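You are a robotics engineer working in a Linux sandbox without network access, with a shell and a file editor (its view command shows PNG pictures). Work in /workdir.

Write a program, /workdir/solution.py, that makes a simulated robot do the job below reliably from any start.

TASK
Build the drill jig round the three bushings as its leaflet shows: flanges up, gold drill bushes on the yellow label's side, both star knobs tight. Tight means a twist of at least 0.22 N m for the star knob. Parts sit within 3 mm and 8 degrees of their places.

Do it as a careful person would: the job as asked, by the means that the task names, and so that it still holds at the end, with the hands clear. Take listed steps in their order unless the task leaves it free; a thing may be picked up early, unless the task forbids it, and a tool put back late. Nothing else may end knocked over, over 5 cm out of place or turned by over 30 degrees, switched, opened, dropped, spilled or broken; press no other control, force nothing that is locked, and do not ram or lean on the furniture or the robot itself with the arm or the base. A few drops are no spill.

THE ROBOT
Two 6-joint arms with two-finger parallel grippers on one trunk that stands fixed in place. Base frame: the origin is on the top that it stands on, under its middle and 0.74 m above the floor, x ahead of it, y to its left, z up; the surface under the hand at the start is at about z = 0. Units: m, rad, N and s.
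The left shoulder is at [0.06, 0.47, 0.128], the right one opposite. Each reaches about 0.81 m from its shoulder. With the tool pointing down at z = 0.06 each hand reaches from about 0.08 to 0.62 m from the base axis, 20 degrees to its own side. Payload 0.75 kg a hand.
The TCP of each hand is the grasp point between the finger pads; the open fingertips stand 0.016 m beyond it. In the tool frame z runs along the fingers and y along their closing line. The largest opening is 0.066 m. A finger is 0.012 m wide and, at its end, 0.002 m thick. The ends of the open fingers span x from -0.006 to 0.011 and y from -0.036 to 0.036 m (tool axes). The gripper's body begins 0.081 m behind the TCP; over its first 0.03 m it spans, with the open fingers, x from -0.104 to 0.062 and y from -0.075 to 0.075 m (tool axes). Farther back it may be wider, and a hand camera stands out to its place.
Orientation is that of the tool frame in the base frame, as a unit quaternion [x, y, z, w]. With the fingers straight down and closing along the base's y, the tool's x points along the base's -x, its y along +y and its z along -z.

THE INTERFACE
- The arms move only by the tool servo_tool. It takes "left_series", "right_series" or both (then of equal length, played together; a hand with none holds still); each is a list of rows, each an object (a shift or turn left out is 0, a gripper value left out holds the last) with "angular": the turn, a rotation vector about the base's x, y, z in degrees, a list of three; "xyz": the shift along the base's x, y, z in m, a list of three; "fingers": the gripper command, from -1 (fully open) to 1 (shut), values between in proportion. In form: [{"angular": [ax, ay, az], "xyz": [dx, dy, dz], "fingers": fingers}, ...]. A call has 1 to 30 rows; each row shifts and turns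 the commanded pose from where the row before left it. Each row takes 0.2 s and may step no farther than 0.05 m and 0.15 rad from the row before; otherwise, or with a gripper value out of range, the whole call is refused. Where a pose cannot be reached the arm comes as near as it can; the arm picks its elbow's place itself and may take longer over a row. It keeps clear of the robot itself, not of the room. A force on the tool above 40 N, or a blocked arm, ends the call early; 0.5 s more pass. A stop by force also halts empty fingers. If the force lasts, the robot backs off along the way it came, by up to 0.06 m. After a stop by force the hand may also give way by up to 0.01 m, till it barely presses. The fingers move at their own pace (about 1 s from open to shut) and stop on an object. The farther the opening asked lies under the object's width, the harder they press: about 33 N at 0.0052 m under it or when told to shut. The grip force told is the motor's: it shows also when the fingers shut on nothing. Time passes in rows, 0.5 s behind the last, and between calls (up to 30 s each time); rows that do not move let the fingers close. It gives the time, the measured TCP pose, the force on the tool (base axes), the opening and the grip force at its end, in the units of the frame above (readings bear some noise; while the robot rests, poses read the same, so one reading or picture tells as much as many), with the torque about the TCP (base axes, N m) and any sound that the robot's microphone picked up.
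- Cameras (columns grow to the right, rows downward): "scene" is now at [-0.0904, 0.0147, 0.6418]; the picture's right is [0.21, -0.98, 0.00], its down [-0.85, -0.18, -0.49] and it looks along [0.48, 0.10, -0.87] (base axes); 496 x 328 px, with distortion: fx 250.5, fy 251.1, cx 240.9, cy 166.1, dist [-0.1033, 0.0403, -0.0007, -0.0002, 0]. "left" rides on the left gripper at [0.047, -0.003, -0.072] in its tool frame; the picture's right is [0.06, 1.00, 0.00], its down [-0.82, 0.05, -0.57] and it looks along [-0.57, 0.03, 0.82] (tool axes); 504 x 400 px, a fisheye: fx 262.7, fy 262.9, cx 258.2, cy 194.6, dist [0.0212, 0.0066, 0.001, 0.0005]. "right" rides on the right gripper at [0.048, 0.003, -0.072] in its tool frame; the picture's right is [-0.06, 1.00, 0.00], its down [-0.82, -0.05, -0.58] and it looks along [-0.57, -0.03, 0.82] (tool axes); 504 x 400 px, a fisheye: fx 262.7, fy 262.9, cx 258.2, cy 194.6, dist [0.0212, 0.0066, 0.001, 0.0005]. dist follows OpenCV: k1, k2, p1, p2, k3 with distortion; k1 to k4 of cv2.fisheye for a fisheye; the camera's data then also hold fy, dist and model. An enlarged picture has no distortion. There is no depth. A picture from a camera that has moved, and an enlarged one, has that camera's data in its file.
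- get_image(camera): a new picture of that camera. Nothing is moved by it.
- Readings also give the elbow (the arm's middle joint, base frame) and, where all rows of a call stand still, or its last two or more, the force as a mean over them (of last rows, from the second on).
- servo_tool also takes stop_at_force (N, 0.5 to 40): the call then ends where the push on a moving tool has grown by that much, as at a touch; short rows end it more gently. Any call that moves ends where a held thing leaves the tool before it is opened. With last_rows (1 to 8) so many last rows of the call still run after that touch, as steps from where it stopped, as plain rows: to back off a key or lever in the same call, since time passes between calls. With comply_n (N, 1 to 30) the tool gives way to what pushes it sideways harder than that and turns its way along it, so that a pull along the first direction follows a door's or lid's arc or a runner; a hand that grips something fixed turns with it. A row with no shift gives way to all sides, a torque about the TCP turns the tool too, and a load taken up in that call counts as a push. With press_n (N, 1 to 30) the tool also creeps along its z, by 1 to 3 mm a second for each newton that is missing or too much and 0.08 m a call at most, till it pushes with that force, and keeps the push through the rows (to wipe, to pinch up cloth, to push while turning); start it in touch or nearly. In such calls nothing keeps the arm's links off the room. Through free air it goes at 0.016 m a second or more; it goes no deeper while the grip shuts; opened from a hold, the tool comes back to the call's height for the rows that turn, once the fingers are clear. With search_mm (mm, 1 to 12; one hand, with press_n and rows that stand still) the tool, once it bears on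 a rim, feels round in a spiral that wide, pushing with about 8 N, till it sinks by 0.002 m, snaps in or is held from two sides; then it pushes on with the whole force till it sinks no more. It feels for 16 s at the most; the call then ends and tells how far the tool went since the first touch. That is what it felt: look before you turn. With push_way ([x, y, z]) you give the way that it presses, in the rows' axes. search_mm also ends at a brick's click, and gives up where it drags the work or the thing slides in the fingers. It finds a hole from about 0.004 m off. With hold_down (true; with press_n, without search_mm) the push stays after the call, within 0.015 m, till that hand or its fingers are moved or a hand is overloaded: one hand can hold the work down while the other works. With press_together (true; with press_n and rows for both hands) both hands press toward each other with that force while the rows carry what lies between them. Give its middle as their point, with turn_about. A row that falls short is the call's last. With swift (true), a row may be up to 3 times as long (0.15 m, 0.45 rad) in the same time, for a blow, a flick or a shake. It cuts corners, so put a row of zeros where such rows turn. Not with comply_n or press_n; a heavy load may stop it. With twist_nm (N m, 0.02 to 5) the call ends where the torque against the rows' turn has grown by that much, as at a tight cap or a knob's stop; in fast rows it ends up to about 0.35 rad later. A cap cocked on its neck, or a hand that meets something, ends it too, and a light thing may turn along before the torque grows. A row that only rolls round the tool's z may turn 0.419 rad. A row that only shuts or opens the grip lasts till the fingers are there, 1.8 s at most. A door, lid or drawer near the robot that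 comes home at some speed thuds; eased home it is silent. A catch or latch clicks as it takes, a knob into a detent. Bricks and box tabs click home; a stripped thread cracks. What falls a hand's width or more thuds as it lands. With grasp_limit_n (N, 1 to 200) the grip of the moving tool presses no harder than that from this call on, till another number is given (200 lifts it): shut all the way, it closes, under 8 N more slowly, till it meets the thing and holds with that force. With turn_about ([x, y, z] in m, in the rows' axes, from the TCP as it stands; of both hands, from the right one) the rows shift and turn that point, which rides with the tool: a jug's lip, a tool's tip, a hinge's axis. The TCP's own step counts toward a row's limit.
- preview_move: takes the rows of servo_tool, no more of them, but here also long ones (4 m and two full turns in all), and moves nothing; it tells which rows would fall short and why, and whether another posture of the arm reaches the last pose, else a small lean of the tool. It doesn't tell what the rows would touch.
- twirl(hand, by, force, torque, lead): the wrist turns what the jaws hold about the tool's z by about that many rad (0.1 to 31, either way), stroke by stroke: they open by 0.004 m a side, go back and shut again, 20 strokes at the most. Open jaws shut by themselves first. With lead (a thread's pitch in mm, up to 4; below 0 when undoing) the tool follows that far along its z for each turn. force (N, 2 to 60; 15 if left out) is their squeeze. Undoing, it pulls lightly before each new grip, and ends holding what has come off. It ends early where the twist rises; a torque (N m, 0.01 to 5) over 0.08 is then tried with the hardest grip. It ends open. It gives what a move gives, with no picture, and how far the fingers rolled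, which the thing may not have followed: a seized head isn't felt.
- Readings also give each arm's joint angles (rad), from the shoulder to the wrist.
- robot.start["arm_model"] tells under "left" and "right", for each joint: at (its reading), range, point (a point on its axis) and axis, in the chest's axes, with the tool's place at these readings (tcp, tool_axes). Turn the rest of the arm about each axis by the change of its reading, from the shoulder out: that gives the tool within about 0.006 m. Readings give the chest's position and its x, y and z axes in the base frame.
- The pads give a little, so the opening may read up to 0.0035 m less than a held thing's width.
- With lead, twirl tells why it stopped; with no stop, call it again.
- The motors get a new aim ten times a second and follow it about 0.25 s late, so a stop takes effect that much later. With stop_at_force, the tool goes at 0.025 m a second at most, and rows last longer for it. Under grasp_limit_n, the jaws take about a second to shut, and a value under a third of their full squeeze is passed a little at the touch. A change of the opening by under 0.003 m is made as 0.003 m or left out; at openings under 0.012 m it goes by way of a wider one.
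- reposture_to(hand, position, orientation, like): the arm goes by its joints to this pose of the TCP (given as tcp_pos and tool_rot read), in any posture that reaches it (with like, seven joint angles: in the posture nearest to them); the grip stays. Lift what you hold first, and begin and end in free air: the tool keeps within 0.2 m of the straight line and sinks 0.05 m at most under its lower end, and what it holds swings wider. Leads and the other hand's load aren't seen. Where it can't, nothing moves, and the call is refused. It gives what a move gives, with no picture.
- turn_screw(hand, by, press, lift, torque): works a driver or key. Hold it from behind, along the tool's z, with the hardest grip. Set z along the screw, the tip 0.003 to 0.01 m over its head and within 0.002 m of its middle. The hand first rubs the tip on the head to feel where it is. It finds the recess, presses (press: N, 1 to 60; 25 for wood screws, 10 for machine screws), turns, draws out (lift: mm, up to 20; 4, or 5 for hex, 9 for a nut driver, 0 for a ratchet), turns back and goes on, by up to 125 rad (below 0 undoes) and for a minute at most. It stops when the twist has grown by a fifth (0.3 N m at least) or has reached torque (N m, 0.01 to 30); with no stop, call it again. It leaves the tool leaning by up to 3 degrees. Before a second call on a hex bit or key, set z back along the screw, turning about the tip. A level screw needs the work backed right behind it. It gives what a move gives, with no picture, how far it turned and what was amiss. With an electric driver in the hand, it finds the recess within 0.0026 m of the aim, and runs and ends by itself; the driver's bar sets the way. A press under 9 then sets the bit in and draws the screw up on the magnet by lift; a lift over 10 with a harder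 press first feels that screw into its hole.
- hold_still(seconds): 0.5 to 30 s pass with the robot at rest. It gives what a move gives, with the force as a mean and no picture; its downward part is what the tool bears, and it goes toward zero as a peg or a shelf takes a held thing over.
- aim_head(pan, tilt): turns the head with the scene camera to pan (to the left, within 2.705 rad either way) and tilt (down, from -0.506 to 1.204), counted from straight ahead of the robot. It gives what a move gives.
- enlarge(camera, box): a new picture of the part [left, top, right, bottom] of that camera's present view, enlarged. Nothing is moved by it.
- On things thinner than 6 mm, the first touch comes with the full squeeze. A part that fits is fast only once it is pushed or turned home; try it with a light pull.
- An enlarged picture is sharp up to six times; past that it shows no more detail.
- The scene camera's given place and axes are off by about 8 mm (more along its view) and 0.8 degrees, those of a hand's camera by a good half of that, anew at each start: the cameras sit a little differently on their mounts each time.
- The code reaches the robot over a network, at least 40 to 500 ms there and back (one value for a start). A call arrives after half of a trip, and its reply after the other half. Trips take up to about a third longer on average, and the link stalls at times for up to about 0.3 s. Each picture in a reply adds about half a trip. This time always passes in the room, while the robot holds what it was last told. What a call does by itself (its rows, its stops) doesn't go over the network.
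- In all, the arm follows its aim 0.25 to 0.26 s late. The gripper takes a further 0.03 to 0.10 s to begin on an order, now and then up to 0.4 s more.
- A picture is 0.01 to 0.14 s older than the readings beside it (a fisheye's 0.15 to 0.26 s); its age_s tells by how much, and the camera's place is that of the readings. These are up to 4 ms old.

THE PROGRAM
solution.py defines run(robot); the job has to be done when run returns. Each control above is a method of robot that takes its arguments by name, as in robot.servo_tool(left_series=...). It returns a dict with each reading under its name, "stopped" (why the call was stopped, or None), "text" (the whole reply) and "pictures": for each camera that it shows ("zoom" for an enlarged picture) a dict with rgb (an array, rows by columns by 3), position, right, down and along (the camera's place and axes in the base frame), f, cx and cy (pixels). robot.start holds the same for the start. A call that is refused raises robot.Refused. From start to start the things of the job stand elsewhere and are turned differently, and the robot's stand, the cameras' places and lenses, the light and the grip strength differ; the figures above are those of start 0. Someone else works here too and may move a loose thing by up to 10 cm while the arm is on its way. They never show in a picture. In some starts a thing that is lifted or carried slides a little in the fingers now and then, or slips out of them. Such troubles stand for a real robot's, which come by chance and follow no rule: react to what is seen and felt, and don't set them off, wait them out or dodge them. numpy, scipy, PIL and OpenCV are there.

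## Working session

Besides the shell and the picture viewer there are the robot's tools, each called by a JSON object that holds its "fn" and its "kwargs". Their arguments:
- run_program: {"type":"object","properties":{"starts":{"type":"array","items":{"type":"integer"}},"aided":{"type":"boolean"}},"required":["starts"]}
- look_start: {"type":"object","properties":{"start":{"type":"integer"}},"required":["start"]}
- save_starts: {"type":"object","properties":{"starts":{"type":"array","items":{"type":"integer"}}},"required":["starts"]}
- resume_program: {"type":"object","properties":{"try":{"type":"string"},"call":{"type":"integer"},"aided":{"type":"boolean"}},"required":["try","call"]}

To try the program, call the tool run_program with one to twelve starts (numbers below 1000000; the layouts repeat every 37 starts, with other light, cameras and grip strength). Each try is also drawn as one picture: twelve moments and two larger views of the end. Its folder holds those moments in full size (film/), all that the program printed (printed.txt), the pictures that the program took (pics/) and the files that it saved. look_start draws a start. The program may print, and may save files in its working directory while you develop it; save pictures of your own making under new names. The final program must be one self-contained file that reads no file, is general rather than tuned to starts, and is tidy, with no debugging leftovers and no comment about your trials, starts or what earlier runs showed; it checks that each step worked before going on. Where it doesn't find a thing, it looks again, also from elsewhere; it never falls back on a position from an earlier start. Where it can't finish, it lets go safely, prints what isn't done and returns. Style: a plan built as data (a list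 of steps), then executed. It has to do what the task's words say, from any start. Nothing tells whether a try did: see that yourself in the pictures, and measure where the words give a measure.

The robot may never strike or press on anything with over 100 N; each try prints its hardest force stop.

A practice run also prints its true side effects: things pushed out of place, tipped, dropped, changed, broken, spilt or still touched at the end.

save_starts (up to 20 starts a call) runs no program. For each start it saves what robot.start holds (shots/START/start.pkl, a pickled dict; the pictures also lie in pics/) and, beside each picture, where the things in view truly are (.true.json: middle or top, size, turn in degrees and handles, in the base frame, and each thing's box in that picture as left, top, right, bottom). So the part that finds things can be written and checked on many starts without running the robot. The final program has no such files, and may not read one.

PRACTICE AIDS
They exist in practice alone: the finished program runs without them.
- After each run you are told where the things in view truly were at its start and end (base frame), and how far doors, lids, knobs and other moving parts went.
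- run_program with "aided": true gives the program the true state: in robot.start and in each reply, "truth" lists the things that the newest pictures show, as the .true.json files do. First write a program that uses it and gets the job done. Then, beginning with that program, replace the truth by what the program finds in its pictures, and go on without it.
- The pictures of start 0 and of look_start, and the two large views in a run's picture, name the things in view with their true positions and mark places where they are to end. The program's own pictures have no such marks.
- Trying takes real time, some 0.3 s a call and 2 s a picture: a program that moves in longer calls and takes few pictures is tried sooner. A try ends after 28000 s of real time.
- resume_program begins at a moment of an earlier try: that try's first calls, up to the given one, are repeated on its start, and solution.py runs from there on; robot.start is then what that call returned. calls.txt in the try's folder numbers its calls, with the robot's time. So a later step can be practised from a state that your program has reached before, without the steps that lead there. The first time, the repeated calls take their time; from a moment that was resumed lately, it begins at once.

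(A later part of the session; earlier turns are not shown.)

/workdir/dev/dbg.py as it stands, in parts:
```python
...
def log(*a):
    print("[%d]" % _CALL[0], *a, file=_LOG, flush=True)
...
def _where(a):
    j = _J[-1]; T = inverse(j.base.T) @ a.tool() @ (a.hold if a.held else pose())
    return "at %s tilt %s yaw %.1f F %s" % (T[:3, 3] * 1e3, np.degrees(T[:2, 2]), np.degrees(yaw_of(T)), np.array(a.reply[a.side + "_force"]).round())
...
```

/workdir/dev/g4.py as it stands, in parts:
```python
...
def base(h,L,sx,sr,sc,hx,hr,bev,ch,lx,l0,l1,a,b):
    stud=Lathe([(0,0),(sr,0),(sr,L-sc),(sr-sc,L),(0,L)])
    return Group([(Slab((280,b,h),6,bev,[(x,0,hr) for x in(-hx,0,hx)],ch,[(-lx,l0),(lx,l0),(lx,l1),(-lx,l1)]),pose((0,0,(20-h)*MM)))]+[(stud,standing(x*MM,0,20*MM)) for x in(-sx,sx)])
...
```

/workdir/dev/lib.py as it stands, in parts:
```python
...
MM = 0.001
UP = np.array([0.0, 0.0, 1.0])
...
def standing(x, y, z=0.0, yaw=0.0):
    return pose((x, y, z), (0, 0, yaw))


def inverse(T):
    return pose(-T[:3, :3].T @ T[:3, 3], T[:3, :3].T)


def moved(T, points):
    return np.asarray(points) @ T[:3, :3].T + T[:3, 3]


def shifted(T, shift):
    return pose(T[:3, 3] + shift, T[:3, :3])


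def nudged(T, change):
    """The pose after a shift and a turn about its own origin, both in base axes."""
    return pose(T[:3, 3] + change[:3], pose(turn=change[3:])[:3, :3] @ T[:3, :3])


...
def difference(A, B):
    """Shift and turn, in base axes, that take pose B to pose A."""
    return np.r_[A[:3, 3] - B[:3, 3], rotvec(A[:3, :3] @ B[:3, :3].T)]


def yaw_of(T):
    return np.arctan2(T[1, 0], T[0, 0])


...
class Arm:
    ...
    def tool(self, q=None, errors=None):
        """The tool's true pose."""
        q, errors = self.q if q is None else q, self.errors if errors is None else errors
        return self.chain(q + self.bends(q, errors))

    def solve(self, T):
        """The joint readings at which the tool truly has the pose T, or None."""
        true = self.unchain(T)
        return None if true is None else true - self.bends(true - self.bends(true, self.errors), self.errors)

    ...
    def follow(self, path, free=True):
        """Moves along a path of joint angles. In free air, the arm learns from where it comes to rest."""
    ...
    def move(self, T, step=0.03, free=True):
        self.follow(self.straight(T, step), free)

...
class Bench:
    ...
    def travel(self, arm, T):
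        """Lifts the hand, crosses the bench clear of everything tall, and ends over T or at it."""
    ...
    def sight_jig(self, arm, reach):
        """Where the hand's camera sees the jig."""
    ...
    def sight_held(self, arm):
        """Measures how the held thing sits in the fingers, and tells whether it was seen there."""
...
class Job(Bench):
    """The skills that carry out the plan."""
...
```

```bash
cd /workdir/dev; cat dbg.py build.py mk.sh sm.sh util.py; ls /workdir/runs
```

```text
# ======== development only
import pickle, time, traceback, os
np.set_printoptions(precision=2, suppress=True, linewidth=200)
_LOG = open("log.txt", "w"); _J = []; _N = [0]; _CALL = [0]; _T = [0.0]
def log(*a):
    print("[%d]" % _CALL[0], *a, file=_LOG, flush=True)
def _draw(pic, items, name):
    im = np.ascontiguousarray(pic.rgb[..., ::-1]).copy()
    for shape, T in items:
        for u in pic.outline(shape, T, 6)[1]:
            cv2.circle(im, tuple(np.round(u * 8).astype(int)), 6, (0, 255, 0), -1, cv2.LINE_AA, 3)
    cv2.putText(im, name, (4, 16), 0, .5, (255, 0, 255), 1)
    cv2.imwrite("o%04d.jpg" % _CALL[0], im, [1, 88])
_locate = locate
def locate(picture, shape, guesses, reach, doubt):
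    fit = _locate(picture, shape, guesses, reach, doubt)
    who = traceback.extract_stack(limit=2)[0].name
    d = difference(fit.T, guesses[len(guesses) // 2])
    log("   see", who, "sup %.2f n %d" % (fit.support, fit.count), "d", d[:3] * 1e3, np.degrees(d[3:]))
    _draw(picture, [(shape, fit.T)], "%d %s %.2f" % (_CALL[0], who, fit.support))
    return fit
def _wrap(cls, name, before=None, after=None, result=None):
    f = getattr(cls, name)
    def g(self, *a, **k):
        if before: before(self, *a, **k)
        r = f(self, *a, **k)
        if after: after(self, *a, **k)
        if result: result(self, r, *a, **k)
        return r
    setattr(cls, name, g)
def _moved(self, T, step=0, free=True):
    d = difference(self.tool() @ (self.hold if self.held else pose()), T @ (self.hold if self.held else pose()))
    log("      move z %.1f" % (T[2, 3] * 1e3), "err", d[:3] * 1e3, np.degrees(d[3:]), "F", np.array(self.reply[self.side + "_force"]).round())
_wrap(Arm, "move", after=_moved)
_wrap(Arm, "wind_back", after=_moved)
_wrap(Arm, "spread", after=lambda s, w: log("      spread %.1f -> %.1f" % (w * 1e3, s.width * 1e3), s.reply[s.side + "_finger_force"]))
def _where(a):
    j = _J[-1]; T = inverse(j.base.T) @ a.tool() @ (a.hold if a.held else pose())
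    return "at %s tilt %s yaw %.1f F %s" % (T[:3, 3] * 1e3, np.degrees(T[:2, 2]), np.degrees(yaw_of(T)), np.array(a.reply[a.side + "_force"]).round())
_wrap(Arm, "press", before=lambda s, f, **k: log("      PRESS from", _where(s)), after=lambda s, f, **k: log("      PRESS", f, k, _where(s)))
_wrap(Arm, "twist", after=lambda s, a, *r, **k: log("      twist %.2f roll %.2f Tz %.2f w %.1f" % (a, s.roll, s.torque(), s.width * 1e3), _where(s)))
def _mv(m):
    return "%s %s at %s pitch %.0f lean %.2f yaw %.0f -> %s cost %.2f open %.0f" % (m.arm.side, m.thing.kind.name, (m.thing.middle * 1e3).round(), np.degrees(lean_of(m.thing.T)), -np.arcsin(np.clip(m.grip[2, 0], -1, 1)), np.degrees(yaw_of(m.grip)), (m.end[:3, 3] * 1e3).round(), m.cost, m.opening * 1e3)
_wrap(Job, "pick", before=lambda s, m: log("PICK t=%.0f" % _T[0], _mv(m)))
_wrap(Job, "insert", result=lambda s, r, a, p: log(" INSERT", r, (p[:3, 3] * 1e3).round(), _where(a)))
_wrap(Job, "set_down", before=lambda s, a, T: log(" SETDOWN"))
_wrap(Job, "tighten", before=lambda s, st: log("TIGHTEN"))
_wrap(Job, "let_go", before=lambda s, a, *r: log("  release", _where(a)))
_wrap(Job, "sight_held", after=lambda s, a: log("   hold", moved(a.hold, a.held.waist[1]) * 1e3, "axis", np.degrees(a.hold[:2, 2])))
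_wrap(Job, "sight_seat", result=lambda s, r, a, k, seat: log("  SEAT", k.name, "%.2f" % r[1].score, difference(r[1].T, seat_pose(seat))[:3] * 1e3, "%.1f" % np.degrees(difference(r[1].T, seat_pose(seat))[5])))
def _loose(s, p):
    _draw(p, [(t.kind.shape, t.T) for t in s.things()], "survey")
    log("LOOSE", len(s.loose), "of", sum(s.wanted().values()), "; ".join("%s %s %.0f %.2f" % (t.kind.name[:5], (t.middle * 1e3).round(), np.degrees(lean_of(t.T)), t.score) for t in s.loose))
_wrap(Job, "find_loose", after=_loose)
_wrap(Job, "guesses_in", result=lambda s, r, p, k, c, reach: log("  guesses", c, "; ".join("%s %s %.0f %.2f" % (t.kind.name[:5], (t.middle * 1e3).round(), np.degrees(lean_of(t.T)), t.score) for t in r if t.score > 0.4) if reach is not np.inf else len(r)))
_wrap(Job, "get_ready", after=lambda s: log("READY base", s.base.T[:2, 3] * 1e3, np.degrees(yaw_of(s.base.T)), [a.errors * 1e3 for a in s.arms]))
_wrap(Job, "__init__", after=lambda s, r: _J.append(s))
_wrap(Trouble, "__init__", before=lambda s, *a: log("TROUBLE", *a))
_KINDS = [BASE, RACK, LEAFLET, PLATE, *SMALL]
def _state(job):
    th = lambda t: t and (_KINDS.index(t.kind), t.T, t.score)
    return dict(base=th(job.base), fixtures=[th(t) for t in job.fixtures], loose=[th(t) for t in job.loose], fitted=[(_KINDS.index(k), s, T) for (k, s), T in job.fitted.items()], corr=job.scene_correction,
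                tight=[s for _, s in job.tight], refuted=[th(t) for t in job.refuted],
                arms=[dict(errors=a.errors, mount=a.mount, told_mount=a.told_mount, bias=a.bias, way=a.way, aim=a.aim, shoulder=a.shoulder, upper=a.upper, doubt=a.doubt) for a in job.arms])
def _restore(job, st):
    th = lambda t: Thing(_KINDS[t[0]], t[1], t[2])
    job.base = th(st["base"]); job.fixtures = [th(t) for t in st["fixtures"]]; job.loose = [th(t) for t in st["loose"]]
    job.fitted = {(_KINDS[f[0]], f[1]): f[2] if len(f) > 2 else seat_pose(f[1]) for f in st["fitted"]}; job.scene_correction = st["corr"]
    job.tight = {(KNOB, s) for s in st.get("tight", [])}; job.refuted = [th(t) for t in st.get("refuted", [])]
    for a, d in zip(job.arms, st["arms"]): a.__dict__.update(d)
def _save(s, step):
    log("STATE"); pickle.dump(_state(s), open("st%04d.pkl" % _CALL[0], "wb"))
_wrap(Job, "fit", before=_save); _wrap(Job, "tighten", before=_save)
class _Robot:
    def __init__(self, r): self._r = r
    def __getattr__(self, name):
        f = getattr(self._r, name)
        if name in ("start", "Refused"): return f
        def g(**k):
            _CALL[0] += 1
            try: r = f(**k)
            except self._r.Refused as e:
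                log("REFUSED", name, e); raise
            _T[0] = r.get("clock", _T[0])
            extra = [l for l in r["text"].split("\n") if l and not l.startswith(("clock", "left_", "right_", "chest", "head pan", "stopped")) and "joints allow" not in l]
            if r.get("stopped") or (extra and name not in ("get_image", "enlarge")): log("     ", name, "STOP:", r.get("stopped"), extra)
            return r
        return g
_run = run
def run(robot):
    r = _Robot(robot); t0 = time.time()
    if RESUME:
        class R2(_Robot):
            start = dict(robot.start)
        st0 = pickle.loads(bytes.fromhex(RESUME[1])); R2.start.update(st0); r = R2(robot)
        def ready(job):
            _restore(job, pickle.loads(bytes.fromhex(RESUME[0]))); _CALL[0] = RESUME[2]
        Job.get_ready = ready
    try:
        _run(r)
    except BaseException as e:
        log(traceback.format_exc()[-1500:]); print("EXC", repr(e))
    j = _J[-1]
    log("END fitted", len(j.fitted), "real %.0f s" % (time.time() - t0)); print("fitted", len(j.fitted), "tight", len(j.tight), "real %.0f s" % (time.time() - t0))
#!/usr/bin/env python3
# builds solution.py with the debug hooks; optional: run folder and call number to resume from
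import sys,glob,pickle,os
open('/workdir/solution.py','w').write('def run(robot): print("BUILD FAILED")\n')
os.system('bash /workdir/dev/mk.sh')
s=open('/workdir/dev/lib.py').read()+open('/workdir/dev/dbg.py').read()
res=None
if len(sys.argv)>2:
    d=glob.glob('/workdir/runs/'+sys.argv[1]+'*')[0]; n=int(sys.argv[2])
    import json,numpy as np
    st0=pickle.load(open('/workdir/shots/1/start.pkl','rb'))
    pics={}
    for h in('left','right'):
        p=json.load(open(sorted(glob.glob('/workdir/runs/*_'+d.split('_')[-1]+'/pics/000_%s.json'%h))[-1])); p['rgb']=np.zeros((400,504,3),np.uint8)[:1,:1].repeat(400,0).repeat(504,1); pics[h]=p
    res=(open(d+'/st%04d.pkl'%n,'rb').read().hex(),pickle.dumps({'pictures':pics,'arm_model':st0['arm_model']}).hex(),n)
s+='\nRESUME = %r\n'%(res,)
if os.path.exists('/workdir/dev/extra.py'): s+=open('/workdir/dev/extra.py').read()
open('/workdir/solution.py','w').write(s); compile(s,'s','exec')
#!/bin/bash
# concatenates the sources into dev/lib.py
cd /workdir; cat dev/src/*.py > dev/lib.py
#!/bin/bash
# short summary of runs
for d in "$@"; do echo "== $d"; grep -E "TROUBLE|STOP|REFUSED|END|Error|INSERT False|guesses \[|SEAT|PRESS 1" $d/log.txt | grep -v "it sank and bears" | sed -E 's/; the commanded pose is now the measured one//; s/ +/ /g; s/ drill bush//; s/stopped in row [0-9]+ \(([a-z]+) hand\)//' | cut -c1-${W:-150} | tr '\n' '|'; echo; done
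import sys, json, pickle, glob
sys.path.insert(0,'/workdir/dev')
import lib
from lib import *
np.set_printoptions(precision=4, suppress=True, linewidth=200)
def load(path):
    d=json.load(open(path.replace('.png','.json'))); d['rgb']=cv2.imread(path)[...,::-1].copy(); return d
def draw(pic,items,scale=1,gain=1.0,spacing=5):
    im=cv2.resize(pic.rgb,None,fx=scale,fy=scale,interpolation=cv2.INTER_CUBIC)
    if gain!=1: im=(255*(im/255.)**(1/gain)).astype(np.uint8)
    im=np.ascontiguousarray(im)
    for shape,T in items:
        for u in pic.outline(shape,T,spacing)[1]:
            cv2.circle(im,tuple(np.round(((u+.5)*scale-.5)*8).astype(int)),5,(0,255,0),-1,cv2.LINE_AA,3)
    return im
def sheet(ims,cols,out='/workdir/m.png'):
    h=max(i.shape[0] for i in ims); w=max(i.shape[1] for i in ims)
    W=np.zeros((h*((len(ims)+cols-1)//cols),w*cols,3),np.uint8)
    for k,i in enumerate(ims): W[h*(k//cols):h*(k//cols)+i.shape[0],w*(k%cols):w*(k%cols)+i.shape[1]]=i
    cv2.imwrite(out,W[...,::-1])
def scatter(sets,xr,yr,size=(250,220),title=''):
    im=np.full((size[1],size[0],3),255,np.uint8)
    f=lambda x,y:(int((x-xr[0])/(xr[1]-xr[0])*(size[0]-1)),int((yr[1]-y)/(yr[1]-yr[0])*(size[1]-1)))
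    for rg,ax in((xr,0),(yr,1)):
        st=min([s for s in(.01,.02,.05,.1,.2,.5,1,2,5,10,20,50,100) if (rg[1]-rg[0])/s<=14])
        for v in np.arange(np.ceil(rg[0]/st),rg[1]/st)*st:
            a,b=(f(v,yr[0]),f(v,yr[1])) if ax==0 else (f(xr[0],v),f(xr[1],v))
            cv2.line(im,a,b,(120,120,120) if abs(v)<1e-9 else (225,225,225))
        title+=' d%g'%st
    for (x,y),c in sets:
        for p in zip(np.atleast_1d(x),np.atleast_1d(y)): cv2.circle(im,f(*p),2,c,-1)
    cv2.putText(im,title,(3,12),0,0.4,(0,0,0)); cv2.rectangle(im,(0,0),(size[0]-1,size[1]-1),(0,0,0)); return im
def geofit(make,g,views,reaches=(5,4,3,2,1.5,1.5),fixed=(),spread=1.0,quiet=False):
    """views: list of [picture, T, slack]; returns g and refined poses"""
    g=np.array(g,float); g0=g.copy(); Ts=[v[1] for v in views]
    for reach in reaches:
        H=np.eye(len(g))/spread**2; b=H@(g0-g); sup=[]; sh=make(*g); shs=[make(*(g+1e-4*e)) for e in np.eye(len(g))]
        for k,(p,T0,sl) in enumerate(views):
            rr=reach*max(1,0.25*MM/p.pixel_size(Ts[k][:3,3]))
            f=refine(p,sh,Ts[k],sl,(rr,rr)); T=Ts[k]=f.T; sup.append(f.support)
            eye=moved(inverse(T),p.T[:3,3]); step=3.013*norm(np.clip(eye,sh.low,sh.high)-eye)/p.f[0]
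            pts,tan=sh.edges(eye,step); w=moved(T,pts); u=p.pixels(w)
            keep=p.holds(u)&~sh.hides(pts,eye)&p.visible(w)
            n=unit(p.pixels(moved(T,pts+1e-4*tan))-u)[:,::-1]*[-1,1]
            d,ok=p.nearest_edges(u,n,rr); cols=[]
            for j,s2 in enumerate(shs):
                p2=s2.edges(eye,step)[0]
                cols.append(((p.pixels(moved(T,p2))-u)*n).sum(1)/1e-4 if len(p2)==len(pts) and j not in fixed else 0*d)
            pull=np.stack([((p.pixels(w+1e-5*e)-u)*n).sum(1) for e in np.eye(3)],1)/1e-5
            A=np.c_[pull,np.cross(w-T[:3,3],pull)]@np.linalg.cholesky(sl+1e-12*np.eye(6)); G=np.stack(cols,1)
            s=max(rr/3,.5); W=keep*ok/(1+(d/s)**2)**2/s**2
            P=np.linalg.inv(A.T*W@A+np.eye(6)); B=G.T*W@A
            H+=G.T*W@G-B@P@B.T; b+=G.T*W@d-B@P@(A.T*W@d)
        g=g+np.linalg.solve(H,b)
        if not quiet: print(reach,g.round(2),np.mean(sup).round(2))
    print('+-',np.sqrt(np.diag(np.linalg.inv(H))).round(2))
    return g,Ts
def truth(s):
    T={}
    for c in ['scene','left','right']:
        for t in json.load(open(f'/workdir/shots/{s}/pics/000_{c}.true.json'))['things']: T[(t['name'],tuple(t['centre']))]=t
    return list(T.values())
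def true_pose(s,name):
    t=[t for t in truth(s) if t['name']==name][0]; return standing(*t['centre'][:2],0,np.radians(t['yaw']))
def crop(p,T,r,im):
    c=p.pixels(T[:3,3]).astype(int); return im[max(0,c[1]-r[1]):c[1]+r[1],max(0,c[0]-r[0]):c[0]+r[0]]
class _R: pass
def job_of(run,n=None):
    d=glob.glob('/workdir/runs/'+run+'*')[0] if not run.startswith('/') else run
    r=_R(); r.start=dict(pickle.load(open('/workdir/shots/1/start.pkl','rb'))); j=Job(r)
    fs=sorted(glob.glob(d+'/st*.pkl')); f=[x for x in fs if n is None or int(x[-8:-4])<=n]; st=pickle.load(open(f[-1] if f else fs[0],'rb'))
    kinds=[BASE,RACK,LEAFLET,PLATE,*SMALL]; th=lambda t:Thing(kinds[t[0]],t[1],t[2])
    j.base=th(st['base']); j.fixtures=[th(t) for t in st['fixtures']]; j.loose=[th(t) for t in st['loose']]; j.fitted={(kinds[f[0]],f[1]):f[2] if len(f)>2 else seat_pose(f[1]) for f in st['fitted']}; j.scene_correction=st['corr']
    for a,x in zip(j.arms,st['arms']): a.__dict__.update(x)
    j.dir=d; return j
def pic_of(j,call,side=None,width=None):
    cs=[int(l.split()[0]) for l in open(j.dir+'/calls.txt') if 'get_image' in l or 'enlarge' in l]
    fs=sorted([f for f in glob.glob(j.dir+'/pics/*.png') if '/000_' not in f],key=lambda f:int(f.split('/')[-1].split('_')[0]))
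    f=fs[len(fs)-len(cs)+cs.index(call)]; p=Picture(load(f))
    a=j.arms[{'left':0,'right':1}[side or f.split('_')[-1][:-4]]]
    a.q=a.unchain(p.told@inverse(a.told_mount)); p.T=a.tool()@a.mount; p.arm=a; p.tool=a.tool()
    if width: p.blockers=[(fingers(width,width),a.tool())]
    return p
002_start1
003_start1
004_start1
005_start1
006_start1
007_start0
007_start11
007_start6
007_start9
008_start9
009_start9
010_start3
010_start9
011_start3
011_start9
012_start1
012_start11
012_start12
012_start13
012_start14
012_start17
012_start4
012_start5
012_start6
012_start8
013_start13
013_start5
014_start13
014_start5
015_start13
015_start5
016_start13
017_start13
018_start13
019_start13
020_start13
021_start1
021_start5
```

```bash
cd /workdir/runs; grep -n "PICK.*plate" 021_start5/log.txt 021_start1/log.txt 01[3-9]*/log.txt 020*/log.txt; echo; awk '/PICK.*plate/{f=1} f{print; n++} n>60{exit}' 021_start5/log.txt | cut -c1-170; echo ======; awk '/PICK.*plate/{f=1} f{print; n++} n>32{exit}' 021_start1/log.txt | cut -c1-170
```

```text
021_start5/log.txt:248:[245] PICK t=465 right plate at [247. -63.   6.] pitch 0 lean 0.00 yaw -90 -> [340. -23.  60.] cost 0.47 open 66
021_start1/log.txt:254:[253] PICK t=437 left plate at [127.  81.   6.] pitch 0 lean 0.00 yaw 90 -> [305.  79.  60.] cost 0.57 open 66
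018_start13/log.txt:118:[260] PICK t=468 left plate at [227.52 156.63   6.  ] lean -0.00 yaw 95 -> [333.36  76.65  79.5 ] yaw 90 cost 0.61 open 66

[245] PICK t=465 right plate at [247. -63.   6.] pitch 0 lean 0.00 yaw -90 -> [340. -23.  60.] cost 0.47 open 66
[246]       spread 66.0 -> 65.7 0.1
[248]       move z 109.5 err [-0.73  3.35  1.13] [ 0.07 -0.01 -0.06] F [0. 1. 4.]
[249]    see pick sup 1.00 n 184 d [ 2.97 -1.76 -3.3 ] [0.08 0.07 9.98]
[250]       move z 43.2 err [0.7  0.55 1.09] [-0.01 -0.06  0.23] F [-0.  0.  3.]
[251]       move z 18.2 err [-0.14  0.01  0.12] [ 0.17  0.15 -0.08] F [1. 1. 2.]
[252]       spread 0.0 -> 55.9 32.7
[253]       move z 42.9 err [-0.41 -2.55 -7.48] [-1.12  0.61 -0.32] F [  1.   0. -10.]
[255]    see sight_jig sup 0.68 n 298 d [ 0.08 -0.3   0.37] [ 0.08 -0.05 -0.46]
[256]    see best sup 0.90 n 359 d [-0.16 -0.39  3.11] [-0.39  0.03  0.02]
[256]    hold [3.86 0.16 8.99] axis [-0.56  0.13]
[257]       move z 126.9 err [-0.56  0.41  0.13] [-0.1   0.02  0.05] F [-5. -8. -7.]
[258]       move z 118.9 err [0.22 0.35 0.61] [0.16 0.05 0.1 ] F [ 6. 10. -3.]
[259]       move z 113.9 err [0.21 0.28 2.47] [ 0.05 -0.17  0.16] F [-0. -2. -3.]
[260]       move z 109.9 err [-0.17  0.57  2.12] [0.04 0.07 0.01] F [ 0.  1. -2.]
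[261]       move z 98.9 err [0.12 0.72 7.65] [ 0.41 -0.16  0.02] F [ 1.  3. 14.]
[261]       PRESS from at [-0.61  0.04 90.02] tilt [ 0.49 -0.21] yaw -180.0 F [ 1.  3. 14.]
[262]       servo_tool STOP: stopped in row 4 (right hand): it sank and bears again, or is held from two sides; the commanded pose is now the measured one ['the right too
[262]       PRESS 10 {'search_mm': 5} at [ 0.08  0.4  81.6 ] tilt [1.56 0.04] yaw 179.8 F [3. 4. 4.]
[264]       move z 73.9 err [ 0.62 -0.5  21.62] [ 1.21 -0.9  -0.35] F [-5. -8. 20.]
[264]       PRESS from at [ 0.56  0.81 78.99] tilt [ 1.29 -0.94] yaw 179.7 F [-5. -8. 20.]
[265]       PRESS 12 {} at [ 0.52  0.87 78.91] tilt [ 1.11 -0.92] yaw 179.7 F [ -6. -12.   7.]
[265]  INSERT False [ 0.  0. 60.] at [ 0.52  0.87 78.91] tilt [ 1.11 -0.92] yaw 179.7 F [ -6. -12.   7.]
[267]       servo_tool STOP: stopped in row 5 (right hand): the held thing left the tool; the commanded pose is now the measured one []
[267] TROUBLE the right arm was stopped in row 5 (right hand): the held thing left the tool; the commanded pose is now the measured one
[268]       spread 66.0 -> 65.7 0.0
[270]       spread 66.0 -> 65.7 0.1
[281]    see survey sup 0.42 n 385 d [-1.67  1.44  0.36] [0.01 0.03 0.36]
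[281]    see survey sup 0.30 n 273 d [-20.74  -0.25 -14.81] [-0.03  0.12  0.48]
[281]   guesses [0. 0.] 304
[281] LOOSE 11 of 11 washe [ 78. 158.   5.] 0 0.80; washe [257. 172.   5.] 0 0.79; star  [ 132. -204.   13.] 0 0.74; gold  [ 178. -114.   10.] 0 0.83; star  [ 552. -379. 
[281] STATE
[281] TROUBLE no plate can be reached
[282]       spread 66.0 -> 65.7 0.0
[283]       spread 66.0 -> 65.7 0.0
[292]    see survey sup 0.43 n 392 d [-1.64  1.47  0.39] [0.04 0.01 0.37]
[292]    see survey sup 0.29 n 266 d [-20.15   0.2  -15.63] [0.01 0.05 0.51]
[292]   guesses [0. 0.] 301
[292] LOOSE 11 of 11 washe [ 78. 158.   5.] 0 0.80; washe [257. 172.   5.] 0 0.79; star  [ 132. -204.   13.] 0 0.73; gold  [ 178. -114.   10.] 0 0.82; plate [ 559. -142. 
[292] STATE
[292] TROUBLE no plate can be reached
[293]       spread 66.0 -> 65.7 0.1
[294]       spread 66.0 -> 65.7 0.1
[303]    see survey sup 0.41 n 378 d [-1.67  1.48  0.39] [0.04 0.02 0.37]
[303]    see survey sup 0.30 n 275 d [-20.45   0.2  -15.08] [0.03 0.09 0.51]
[303]   guesses [0. 0.] 289
[303] LOOSE 11 of 11 washe [ 78. 158.   5.] 0 0.79; washe [257. 172.   5.] 0 0.79; star  [ 132. -204.   13.] 0 0.76; gold  [ 178. -114.   10.] 0 0.82; star  [ 552. -378. 
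[303] STATE
[303] TROUBLE no plate can be reached
[304]       spread 66.0 -> 65.7 0.0
[305]       spread 66.0 -> 65.7 0.1
[314]    see survey sup 0.42 n 385 d [-1.66  1.45  0.4 ] [ 0.04 -0.    0.36]
[314]    see survey sup 0.30 n 279 d [-21.14  -0.14 -14.06] [-0.1   0.02  0.56]
[314]   guesses [0. 0.] 279
[314] LOOSE 11 of 11 washe [257. 172.   5.] 0 0.79; washe [ 78. 158.   5.] 0 0.78; star  [ 132. -204.   13.] 0 0.74; gold  [ 178. -114.   10.] 0 0.81; star  [ 552. -378. 
[314] STATE
[314] TROUBLE no plate can be reached
[315]       spread 66.0 -> 65.7 0.0
[316]       spread 66.0 -> 65.7 0.2
[325]    see survey sup 0.42 n 389 d [-1.48  1.52  0.12] [0.07 0.01 0.39]
[325]    see survey sup 0.30 n 274 d [-20.62   0.7  -14.73] [-0.03  0.03  0.45]
======
[253] PICK t=437 left plate at [127.  81.   6.] pitch 0 lean 0.00 yaw 90 -> [305.  79.  60.] cost 0.57 open 66
[254]       spread 66.0 -> 66.1 0.0
[257]       move z 109.5 err [-1.3   0.85 -0.95] [ 0.16 -0.1   0.11] F [ 1. -2.  2.]
[258]    see pick sup 0.88 n 186 d [ 0.26  0.32 -2.9 ] [-0.27 -0.08 10.09]
[259]       move z 43.6 err [0.33 2.14 1.08] [ 0.08 -0.1   0.18] F [ 1. -1.  2.]
[260]       move z 18.6 err [0.28 1.55 0.44] [ 0.06 -0.11  0.16] F [ 0. -1.  2.]
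[261]       spread 0.0 -> 55.8 32.7
[262]       move z 43.7 err [-0.38  2.3  -8.12] [0.79 0.43 0.02] F [-0. -0. -9.]
[264]    see sight_jig sup 0.63 n 359 d [1.35 1.29 0.98] [-0.26  0.03 -0.84]
[265]    see best sup 0.75 n 320 d [0.13 0.63 1.88] [ 0.14 -0.64 -0.04]
[265]    hold [ 2.55  0.13 10.57] axis [-0.   -0.54]
[266]       move z 129.1 err [-0.52 -1.59 -0.04] [ 0.08 -0.02 -0.03] F [-5.  7. -6.]
[267]       move z 121.1 err [-0.05 -1.11  1.35] [-0.1  -0.15 -0.02] F [ 1. -1. -2.]
[268]       move z 116.1 err [-0.23 -0.5   1.72] [-0.16 -0.17  0.  ] F [ 1. -1. -2.]
[269]       move z 112.1 err [ 0.04 -0.39  2.28] [-0.29 -0.24 -0.03] F [ 0. -1. -2.]
[270]       move z 101.1 err [ 0.04 -0.05  2.02] [0.04 0.2  0.09] F [-0.  0. -2.]
[271]       move z 76.1 err [ 0.46 -0.58  5.22] [-0.28  0.27  0.27] F [-2. -0.  2.]
[271]  INSERT True [ 0.  0. 60.] at [-0.41 -0.47 63.2 ] tilt [ 0.5  -0.36] yaw 0.3 F [-2. -0.  2.]
[271]   release at [-0.41 -0.47 63.2 ] tilt [ 0.5  -0.36] yaw 0.3 F [-2. -0.  2.]
[272]       spread 66.0 -> 65.9 0.0
[273]       move z 101.1 err [0.58 0.64 4.44] [-0.3  -0.21  0.29] F [ 1. -1. -4.]
[275]    see sight_seat sup 0.71 n 321 d [-0.62 -0.64  0.36] [-0.08  0.18  0.44]
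[275]    see sight_seat sup 0.77 n 182 d [0.03 0.02 0.02] [-0.03 -0.06 -0.13]
[275]   SEAT plate 0.77 [ 0.01 -0.03  0.02] -0.1
[275] STATE
[275] PICK t=475 left washer at [199. 377.   5.] pitch 0 lean -0.25 yaw 133 -> [319. -34.  72.] cost 0.79 open 50
[276]       spread 50.0 -> 49.9 0.0
[278]       move z 76.0 err [-0.17  2.07 -0.  ] [0.36 0.5  0.21] F [-0. -1.  3.]
[279]    see pick sup 0.72 n 267 d [-0.45  0.04 -0.04] [ 0.01 -0.04  8.46]
[280]       move z 44.0 err [0.05 0.48 0.21] [0.2  0.38 0.06] F [ 1. -0.  3.]
[281]       move z 19.8 err [-0.32  0.21  0.46] [-0.05 -0.22  0.33] F [ 1. -1.  3.]
[282]       spread 0.0 -> 32.6 33.1
[283]       move z 45.1 err [-0.96 -0.5  -1.5 ] [-0.31  0.    0.11] F [-0. -1. -6.]
```

View /workdir/start0/pics/000_scene.png

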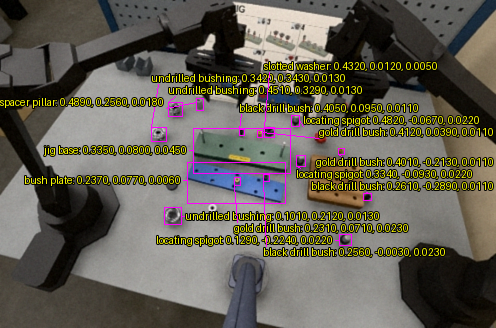

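```bash
cd /workdir/dev; cat > extra.py <<'EOF'

def _ins(self, arm, place):
    kind = arm.held.kind
    entry, jig = kind.entry * MM, self.base.T
    jig0 = jig
    def at(height, offset=(0, 0), yaw=0):
        return jig @ shifted(place @ standing(0, 0, 0, yaw), (*offset, height)) @ inverse(arm.hold)
    def position():
        return (inverse(jig) @ arm.tool() @ arm.hold)[:3, 3] - place[:3, 3]
    side = np.sign(jig[:3, 1] @ (arm.shoulder - jig[:3, 3]))
    self.travel(arm, at(entry + 0.02, (0, 0.1 * side)))
    self.sight_held(arm)
    fits = []
    for off in (0.1, 0.08, 0.065, -0.065, -0.08, -0.1):
        arm.move(at(entry + 0.02, (0, off * side)))
        self.base.T = jig0
        T = self.sight_jig(arm, 0.02); fits.append(T)
        D = inverse(jig0) @ T
        log("OFF", off, "tips", (moved(D, [(-.115, 0, .09), (.115, 0, .09)]) * 1e3 - [(-115, 0, 90), (115, 0, 90)]).ravel(), "yaw %.2f" % np.degrees(yaw_of(D)))
    jig = nudged(fits[1], difference(fits[4], fits[1]) / 2)
    D = inverse(jig0) @ jig
    log("MEAN tips", (moved(D, [(-.115, 0, .09), (.115, 0, .09)]) * 1e3 - [(-115, 0, 90), (115, 0, 90)]).ravel(), "yaw %.2f" % np.degrees(yaw_of(D)))
    self.base.T = jig
    def wiggle(h, err, eyaw, amp):
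        t = np.linspace(0, 1, 28)
        r = amp * np.minimum(0.3 + t, 1) * np.minimum((1 - t) * 8, 1)
        a = 2 * np.pi * 3.5 * t
        path = [arm.solve(at(h, np.array(err) + k * np.array([0.7 * np.cos(b), np.sin(b)]), eyaw + k / 0.3 * np.sin(b * 0.6))) for k, b in zip(r, a)]
        arm.follow(path, free=False)
    for ex, ey, eyaw in ((0, 0, 0), (0, 1.5, 0), (0, -1.5, 0), (1.5, 0, 0), (-1.5, 0, 0), (0, 1.2, 0.6), (0, 3, 0), (2.5, -1, -0.6)):
        err, eyaw = np.array([ex, ey]) * MM, np.radians(eyaw)
        log("TRIAL", ex, ey, np.degrees(eyaw))
        arm.move(at(entry + 0.012, err, eyaw), 0.006)
        self.sight_held(arm)
        for height in (7, 3):
            arm.move(at(entry + height * MM, err, eyaw), 0.01)
        log("   hover", _where(arm))
        arm.move(at(entry - 0.006, err, eyaw), 0.003, free=False)
        log("   lowered", _where(arm))
        self.sight_held(arm)
        log("   lowered", _where(arm))
        if position()[2] > entry - 0.002:
            wiggle(entry - 0.006, err, eyaw, 0.004)
            log("   wiggled", _where(arm))
            self.sight_held(arm)
            log("   wiggled", _where(arm))
        arm.move(at(entry - 0.011, err, eyaw), 0.003, free=False)
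        self.sight_held(arm)
        log("   deeper", _where(arm))
        arm.move(shifted(arm.tool(), UP * 0.02), 0.004, free=False)
    raise KeyboardInterrupt
Job.insert = _ins
EOF
python3 build.py 021_start5 245
```

```text
(no output)
```

{"fn": "resume_program", "kwargs": {"try": "021_start5", "call": 245}}

```text
start 5: the program ran to its end; ended at 1009 s after 328 calls; force stops 4, the hardest at 40 N; side effects: none; picture: runs/022_start5/film.png
truly, at the start (base frame, m): jig base middle [0.335, -0.02, 0.045], turned -90.0 degrees; locating spigot middle [0.078, -0.12, 0.022], turned 74.0 degrees; undrilled bushing middle [0.457, 0.036, 0.013], turned 101.0 degrees; gold drill bush middle [0.285, -0.448, 0.011], turned 26.0 degrees; black drill bush middle [0.421, -0.353, 0.011], turned -19.0 degrees; locating spigot middle [0.441, -0.1, 0.022], turned -43.0 degrees; undrilled bushing middle [0.206, 0.387, 0.013], turned -57.0 degrees; gold drill bush middle [0.46, -0.314, 0.011], turned 105.0 degrees; black drill bush middle [0.422, -0.263, 0.011], turned 42.0 degrees; locating spigot middle [0.056, -0.291, 0.022], turned 53.0 degrees; undrilled bushing middle [0.186, 0.166, 0.013], turned -12.0 degrees; gold drill bush middle [0.175, -0.113, 0.011], turned -161.0 degrees; black drill bush middle [0.415, -0.056, 0.011], turned -176.0 degrees; bush plate middle [0.245, -0.061, 0.006], turned -90.0 degrees; spacer pillar middle [0.088, 0.267, 0.018], turned 151.0 degrees; slotted washer middle [0.074, 0.158, 0.005], turned 175.0 degrees
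truly, at the end (base frame, m): jig base middle [0.335, -0.02, 0.045], turned -90.0 degrees; locating spigot middle [0.335, -0.082, 0.032], turned 88.0 degrees; undrilled bushing middle [0.334, -0.082, 0.047], turned 100.0 degrees; gold drill bush middle [0.285, -0.448, 0.011], turned 26.0 degrees; black drill bush middle [0.421, -0.353, 0.011], turned -19.0 degrees; locating spigot middle [0.335, -0.02, 0.032], turned -33.0 degrees; undrilled bushing middle [0.334, -0.02, 0.047], turned -124.0 degrees; gold drill bush middle [0.46, -0.314, 0.011], turned 105.0 degrees; black drill bush middle [0.422, -0.263, 0.011], turned 42.0 degrees; locating spigot middle [0.335, 0.042, 0.032], turned -80.0 degrees; undrilled bushing middle [0.334, 0.042, 0.047], turned -12.0 degrees; gold drill bush middle [0.175, -0.113, 0.011], turned -161.0 degrees; black drill bush middle [0.415, -0.056, 0.011], turned -176.0 degrees; bush plate middle [0.254, -0.061, 0.006], turned -89.0 degrees; spacer pillar middle [0.335, 0.095, 0.042], turned -165.0 degrees; slotted washer middle [0.074, 0.158, 0.005], turned 175.0 degrees
Trying again: a pose lies out of reach.
Trying again: the right arm was stopped in row 9 (right hand): the force on the tool passed its limit at 40 N (the readings are from after the stop); the commanded pose is now the measured one.
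Trying again: the right arm was stopped in row 12 (right hand): the force on the tool passed its limit at 40 N (the readings are from after the stop); the commanded pose is now the measured one.
Trying again: a pose lies out of reach.
Trying again: the right arm was stopped in row 9 (right hand): the force on the tool passed its limit at 40 N (the readings are from after the stop); the commanded pose is now the measured one.
Trying again: a pose lies out of reach.
Trying again: the right arm was stopped in row 11 (right hand): the force on the tool passed its limit at 40 N (the readings are from after the stop); the commanded pose is now the measured one.
Trying again: a pose lies out of reach.
Trying again: the fingers met something at the plate.
Trying again: a pose lies out of reach.
Trying again: the fingers met something at the plate.
Trying again: a pose lies out of reach.
Trying again: no plate can be reached.
Trying again: the fingers met something at the plate.
Not done: fit plate (1 of 1).
Not done: fit washer (2 of 2).
Not done: fit star knob (2 of 2).
Not done: tighten star knob (2 of 2).
Not done: fit gold drill bush (3 of 3).
Not done: fit black drill bush (3 of 3).
fitted 8 tight 0 real 718 s
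```

```bash
cd /workdir/runs; head -90 022_start5/log.txt | cut -c1-190
```

```text
[245] STATE
[245] PICK t=0 right plate at [247. -63.   6.] pitch 0 lean 0.00 yaw -90 -> [340. -23.  60.] cost 0.47 open 66
[246]       spread 66.0 -> 65.7 0.1
[248]       move z 109.5 err [-0.35  3.02  1.09] [-0.03  0.05  0.  ] F [ 0. -0.  0.]
[249]    see pick sup 1.00 n 185 d [ 3.01 -1.76 -3.92] [0.   0.09 9.96]
[250]       move z 42.6 err [1.11 0.43 0.65] [-0.02  0.28  0.38] F [0. 1. 3.]
[251]       move z 17.6 err [-1.19  0.11 -0.46] [ 0.15  0.1  -0.05] F [0. 1. 2.]
[252]       spread 0.0 -> 55.9 33.0
[253]       move z 41.8 err [-0.63 -2.39 -7.79] [-1.05  0.24 -0.05] F [ 0.  0. -8.]
[255]    see best sup 0.91 n 361 d [-0.19  0.52  3.07] [ 0.12 -0.09 -0.13]
[255]    hold [3.15 0.22 8.45] axis [-0.03  0.19]
[256]       move z 126.0 err [-0.51  2.34  2.77] [0.25 0.11 0.09] F [ 1.  0. -2.]
[257]    see sight_jig sup 0.75 n 480 d [ 0.92 -0.01 -1.6 ] [-0.2  -0.03  0.76]
[257] OFF 0.1 tips [-0.29 -0.67 -2.   -0.32  2.4  -1.2 ] yaw 0.76
[258]       move z 126.0 err [ 1.   -0.7  -1.53] [-0.07 -0.16 -0.25] F [-4. -7. -7.]
[259]    see sight_jig sup 0.69 n 555 d [-0.27 -0.31  0.17] [ 0.06 -0.   -0.45]
[259] OFF 0.08 tips [ 0.41  0.64  0.3   0.4  -1.18  0.04] yaw -0.45
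[260]       move z 126.0 err [-0.97  0.55 -0.05] [-0.07 -0.19 -0.31] F [-4. -7. -7.]
[261]    see sight_jig sup 0.71 n 436 d [-0.04 -0.29  0.36] [ 0.01 -0.08 -0.4 ]
[261] OFF 0.065 tips [ 0.31  0.64  0.38  0.3  -0.98  0.34] yaw -0.40
[262]       move z 126.0 err [ 1.19  0.04 -0.16] [0.26 0.03 0.25] F [-0. -1. -3.]
[263]    see sight_jig sup 0.69 n 504 d [-0.44 -0.6  -0.07] [ 0.01  0.14 -0.21]
[263] OFF -0.065 tips [ 0.61  0.19 -0.05  0.61 -0.63 -0.09] yaw -0.21
[263] TROUBLE a pose lies out of reach
[264]       spread 66.0 -> 65.7 0.1
[265]  SETDOWN
[266]       servo_tool STOP: stopped in row 9 (right hand): the force on the tool passed its limit at 40 N (the readings are from after the stop); the commanded pose is now the measured one 
[266] TROUBLE the right arm was stopped in row 9 (right hand): the force on the tool passed its limit at 40 N (the readings are from after the stop); the commanded pose is now the measured o
[267]       servo_tool STOP: None ['stops so far: 1, the hardest at 40 N']
[267]       spread 66.0 -> 65.7 0.0
[268]       servo_tool STOP: None ['stops so far: 1, the hardest at 40 N']
[268]  SETDOWN
[269]       reposture_to STOP: None ['stops so far: 1, the hardest at 40 N']
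[270]       servo_tool STOP: stopped in row 12 (right hand): the force on the tool passed its limit at 40 N (the readings are from after the stop); the commanded pose is now the measured one
[270] TROUBLE the right arm was stopped in row 12 (right hand): the force on the tool passed its limit at 40 N (the readings are from after the stop); the commanded pose is now the measured 
[271]       servo_tool STOP: None ['stops so far: 2, the hardest at 40 N']
[271]       spread 66.0 -> 65.7 0.0
[272]       servo_tool STOP: None ['stops so far: 2, the hardest at 40 N']
[272]  SETDOWN
[273]       reposture_to STOP: None ['stops so far: 2, the hardest at 40 N']
[274]       servo_tool STOP: None ['stops so far: 2, the hardest at 40 N']
[275]    see best sup 0.85 n 364 d [ 0.38  4.33 -1.09] [-2.6  -0.52 -1.87]
[275]    hold [-1.51 -0.12  9.54] axis [-2.63  0.65]
[276]       servo_tool STOP: None ['stops so far: 2, the hardest at 40 N']
[276]       move z 35.0 err [-0.78 -0.27  2.89] [ 0.16 -0.04 -0.22] F [ 0.  2. -2.]
[277]       servo_tool STOP: None ['stops so far: 2, the hardest at 40 N']
[277]       move z 22.0 err [ 0.33 -0.17  1.16] [ 0.2   0.02 -0.15] F [-0.  2. -2.]
[278]       servo_tool STOP: None ['stops so far: 2, the hardest at 40 N']
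[278]       move z 13.0 err [1.47 1.26 4.42] [ 0.6  -0.29  0.32] F [-0. -1.  6.]
[278]   release at [ 39.87 -87.24   0.5 ] tilt [ 0.61 -0.29] yaw -179.1 F [-0. -1.  6.]
[279]       servo_tool STOP: None ['stops so far: 2, the hardest at 40 N']
[279]       spread 66.0 -> 65.7 0.0
[280]       servo_tool STOP: None ['stops so far: 2, the hardest at 40 N']
[280]       move z 37.5 err [0.41 1.1  2.86] [ 0.58 -0.35  0.4 ] F [ 0.  1. -4.]
[281]       servo_tool STOP: None ['stops so far: 2, the hardest at 40 N']
[282]       servo_tool STOP: None ['stops so far: 2, the hardest at 40 N']
[282]       spread 66.0 -> 65.7 0.0
[283]       servo_tool STOP: None ['stops so far: 2, the hardest at 40 N']
[284]       servo_tool STOP: None ['stops so far: 2, the hardest at 40 N']
[284]       spread 66.0 -> 65.7 0.0
[285]       servo_tool STOP: None ['stops so far: 2, the hardest at 40 N']
[294]    see survey sup 0.79 n 730 d [-0.54  1.84 -0.38] [ 0.12 -0.09  0.31]
[294]    see survey sup 0.79 n 726 d [-0.6   1.83 -0.27] [ 0.1 -0.1  0.3]
[294]   guesses [0. 0.] 331
[294] LOOSE 11 of 11 plate [250. -62.   6.] 0 0.99; washe [257. 172.   5.] 0 0.80; washe [ 78. 158.   5.] 0 0.79; star  [ 132. -204.   13.] 0 0.74; gold  [ 178. -114.   10.] 0 0.83; gold  [ 
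[294] STATE
[294] PICK t=529 right plate at [250. -62.   6.] pitch 0 lean 0.00 yaw -89 -> [339. -24.  60.] cost 0.92 open 66
[295]       servo_tool STOP: None ['stops so far: 2, the hardest at 40 N']
[295]       spread 66.0 -> 65.7 0.0
[296]       servo_tool STOP: None ['stops so far: 2, the hardest at 40 N']
[297]       servo_tool STOP: None ['stops so far: 2, the hardest at 40 N']
[297]       move z 109.5 err [0.26 1.19 1.24] [-0.07  0.31 -0.04] F [1. 1. 3.]
[298]    see pick sup 0.99 n 193 d [ 2.69 -1.42 -2.81] [ 0.05 -0.03  9.97]
[299]       servo_tool STOP: None ['stops so far: 2, the hardest at 40 N']
[299]       move z 43.7 err [-1.22 -0.79 -0.28] [0.06 0.06 0.33] F [-0.  2.  2.]
[300]       servo_tool STOP: None ['stops so far: 2, the hardest at 40 N']
[300]       move z 18.7 err [ 0.1  -0.01 -0.35] [-0.21  0.03 -0.06] F [-1. -1.  1.]
[301]       servo_tool STOP: None ['stops so far: 2, the hardest at 40 N']
[301]       spread 0.0 -> 55.9 32.6
[302]       servo_tool STOP: None ['stops so far: 2, the hardest at 40 N']
[302]       move z 42.9 err [ -1.03  -2.43 -10.16] [-0.59  0.19 -0.37] F [-0. -1. -8.]
[303]       servo_tool STOP: None ['stops so far: 2, the hardest at 40 N']
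[304]    see best sup 0.88 n 347 d [-0.25 -0.13  2.07] [-0.34 -0.11 -0.09]
[304]    hold [3.54 0.26 9.6 ] axis [-0.13  0.15]
[305]       servo_tool STOP: None ['stops so far: 2, the hardest at 40 N']
[305]       move z 127.1 err [-1.68  0.28  2.99] [0.07 0.2  0.21] F [-0.  1. -1.]
[306]    see sight_jig sup 0.78 n 494 d [ 1.2   0.16 -0.96] [-0.34 -0.08  0.34]
[306] OFF 0.1 tips [-0.7   0.38 -1.65 -0.71  1.76 -0.28] yaw 0.34
[307]       servo_tool STOP: None ['stops so far: 2, the hardest at 40 N']
[307]       move z 127.1 err [ 0.06 -0.42  1.15] [ 0.09 -0.12 -0.32] F [-3. -6. -6.]
```

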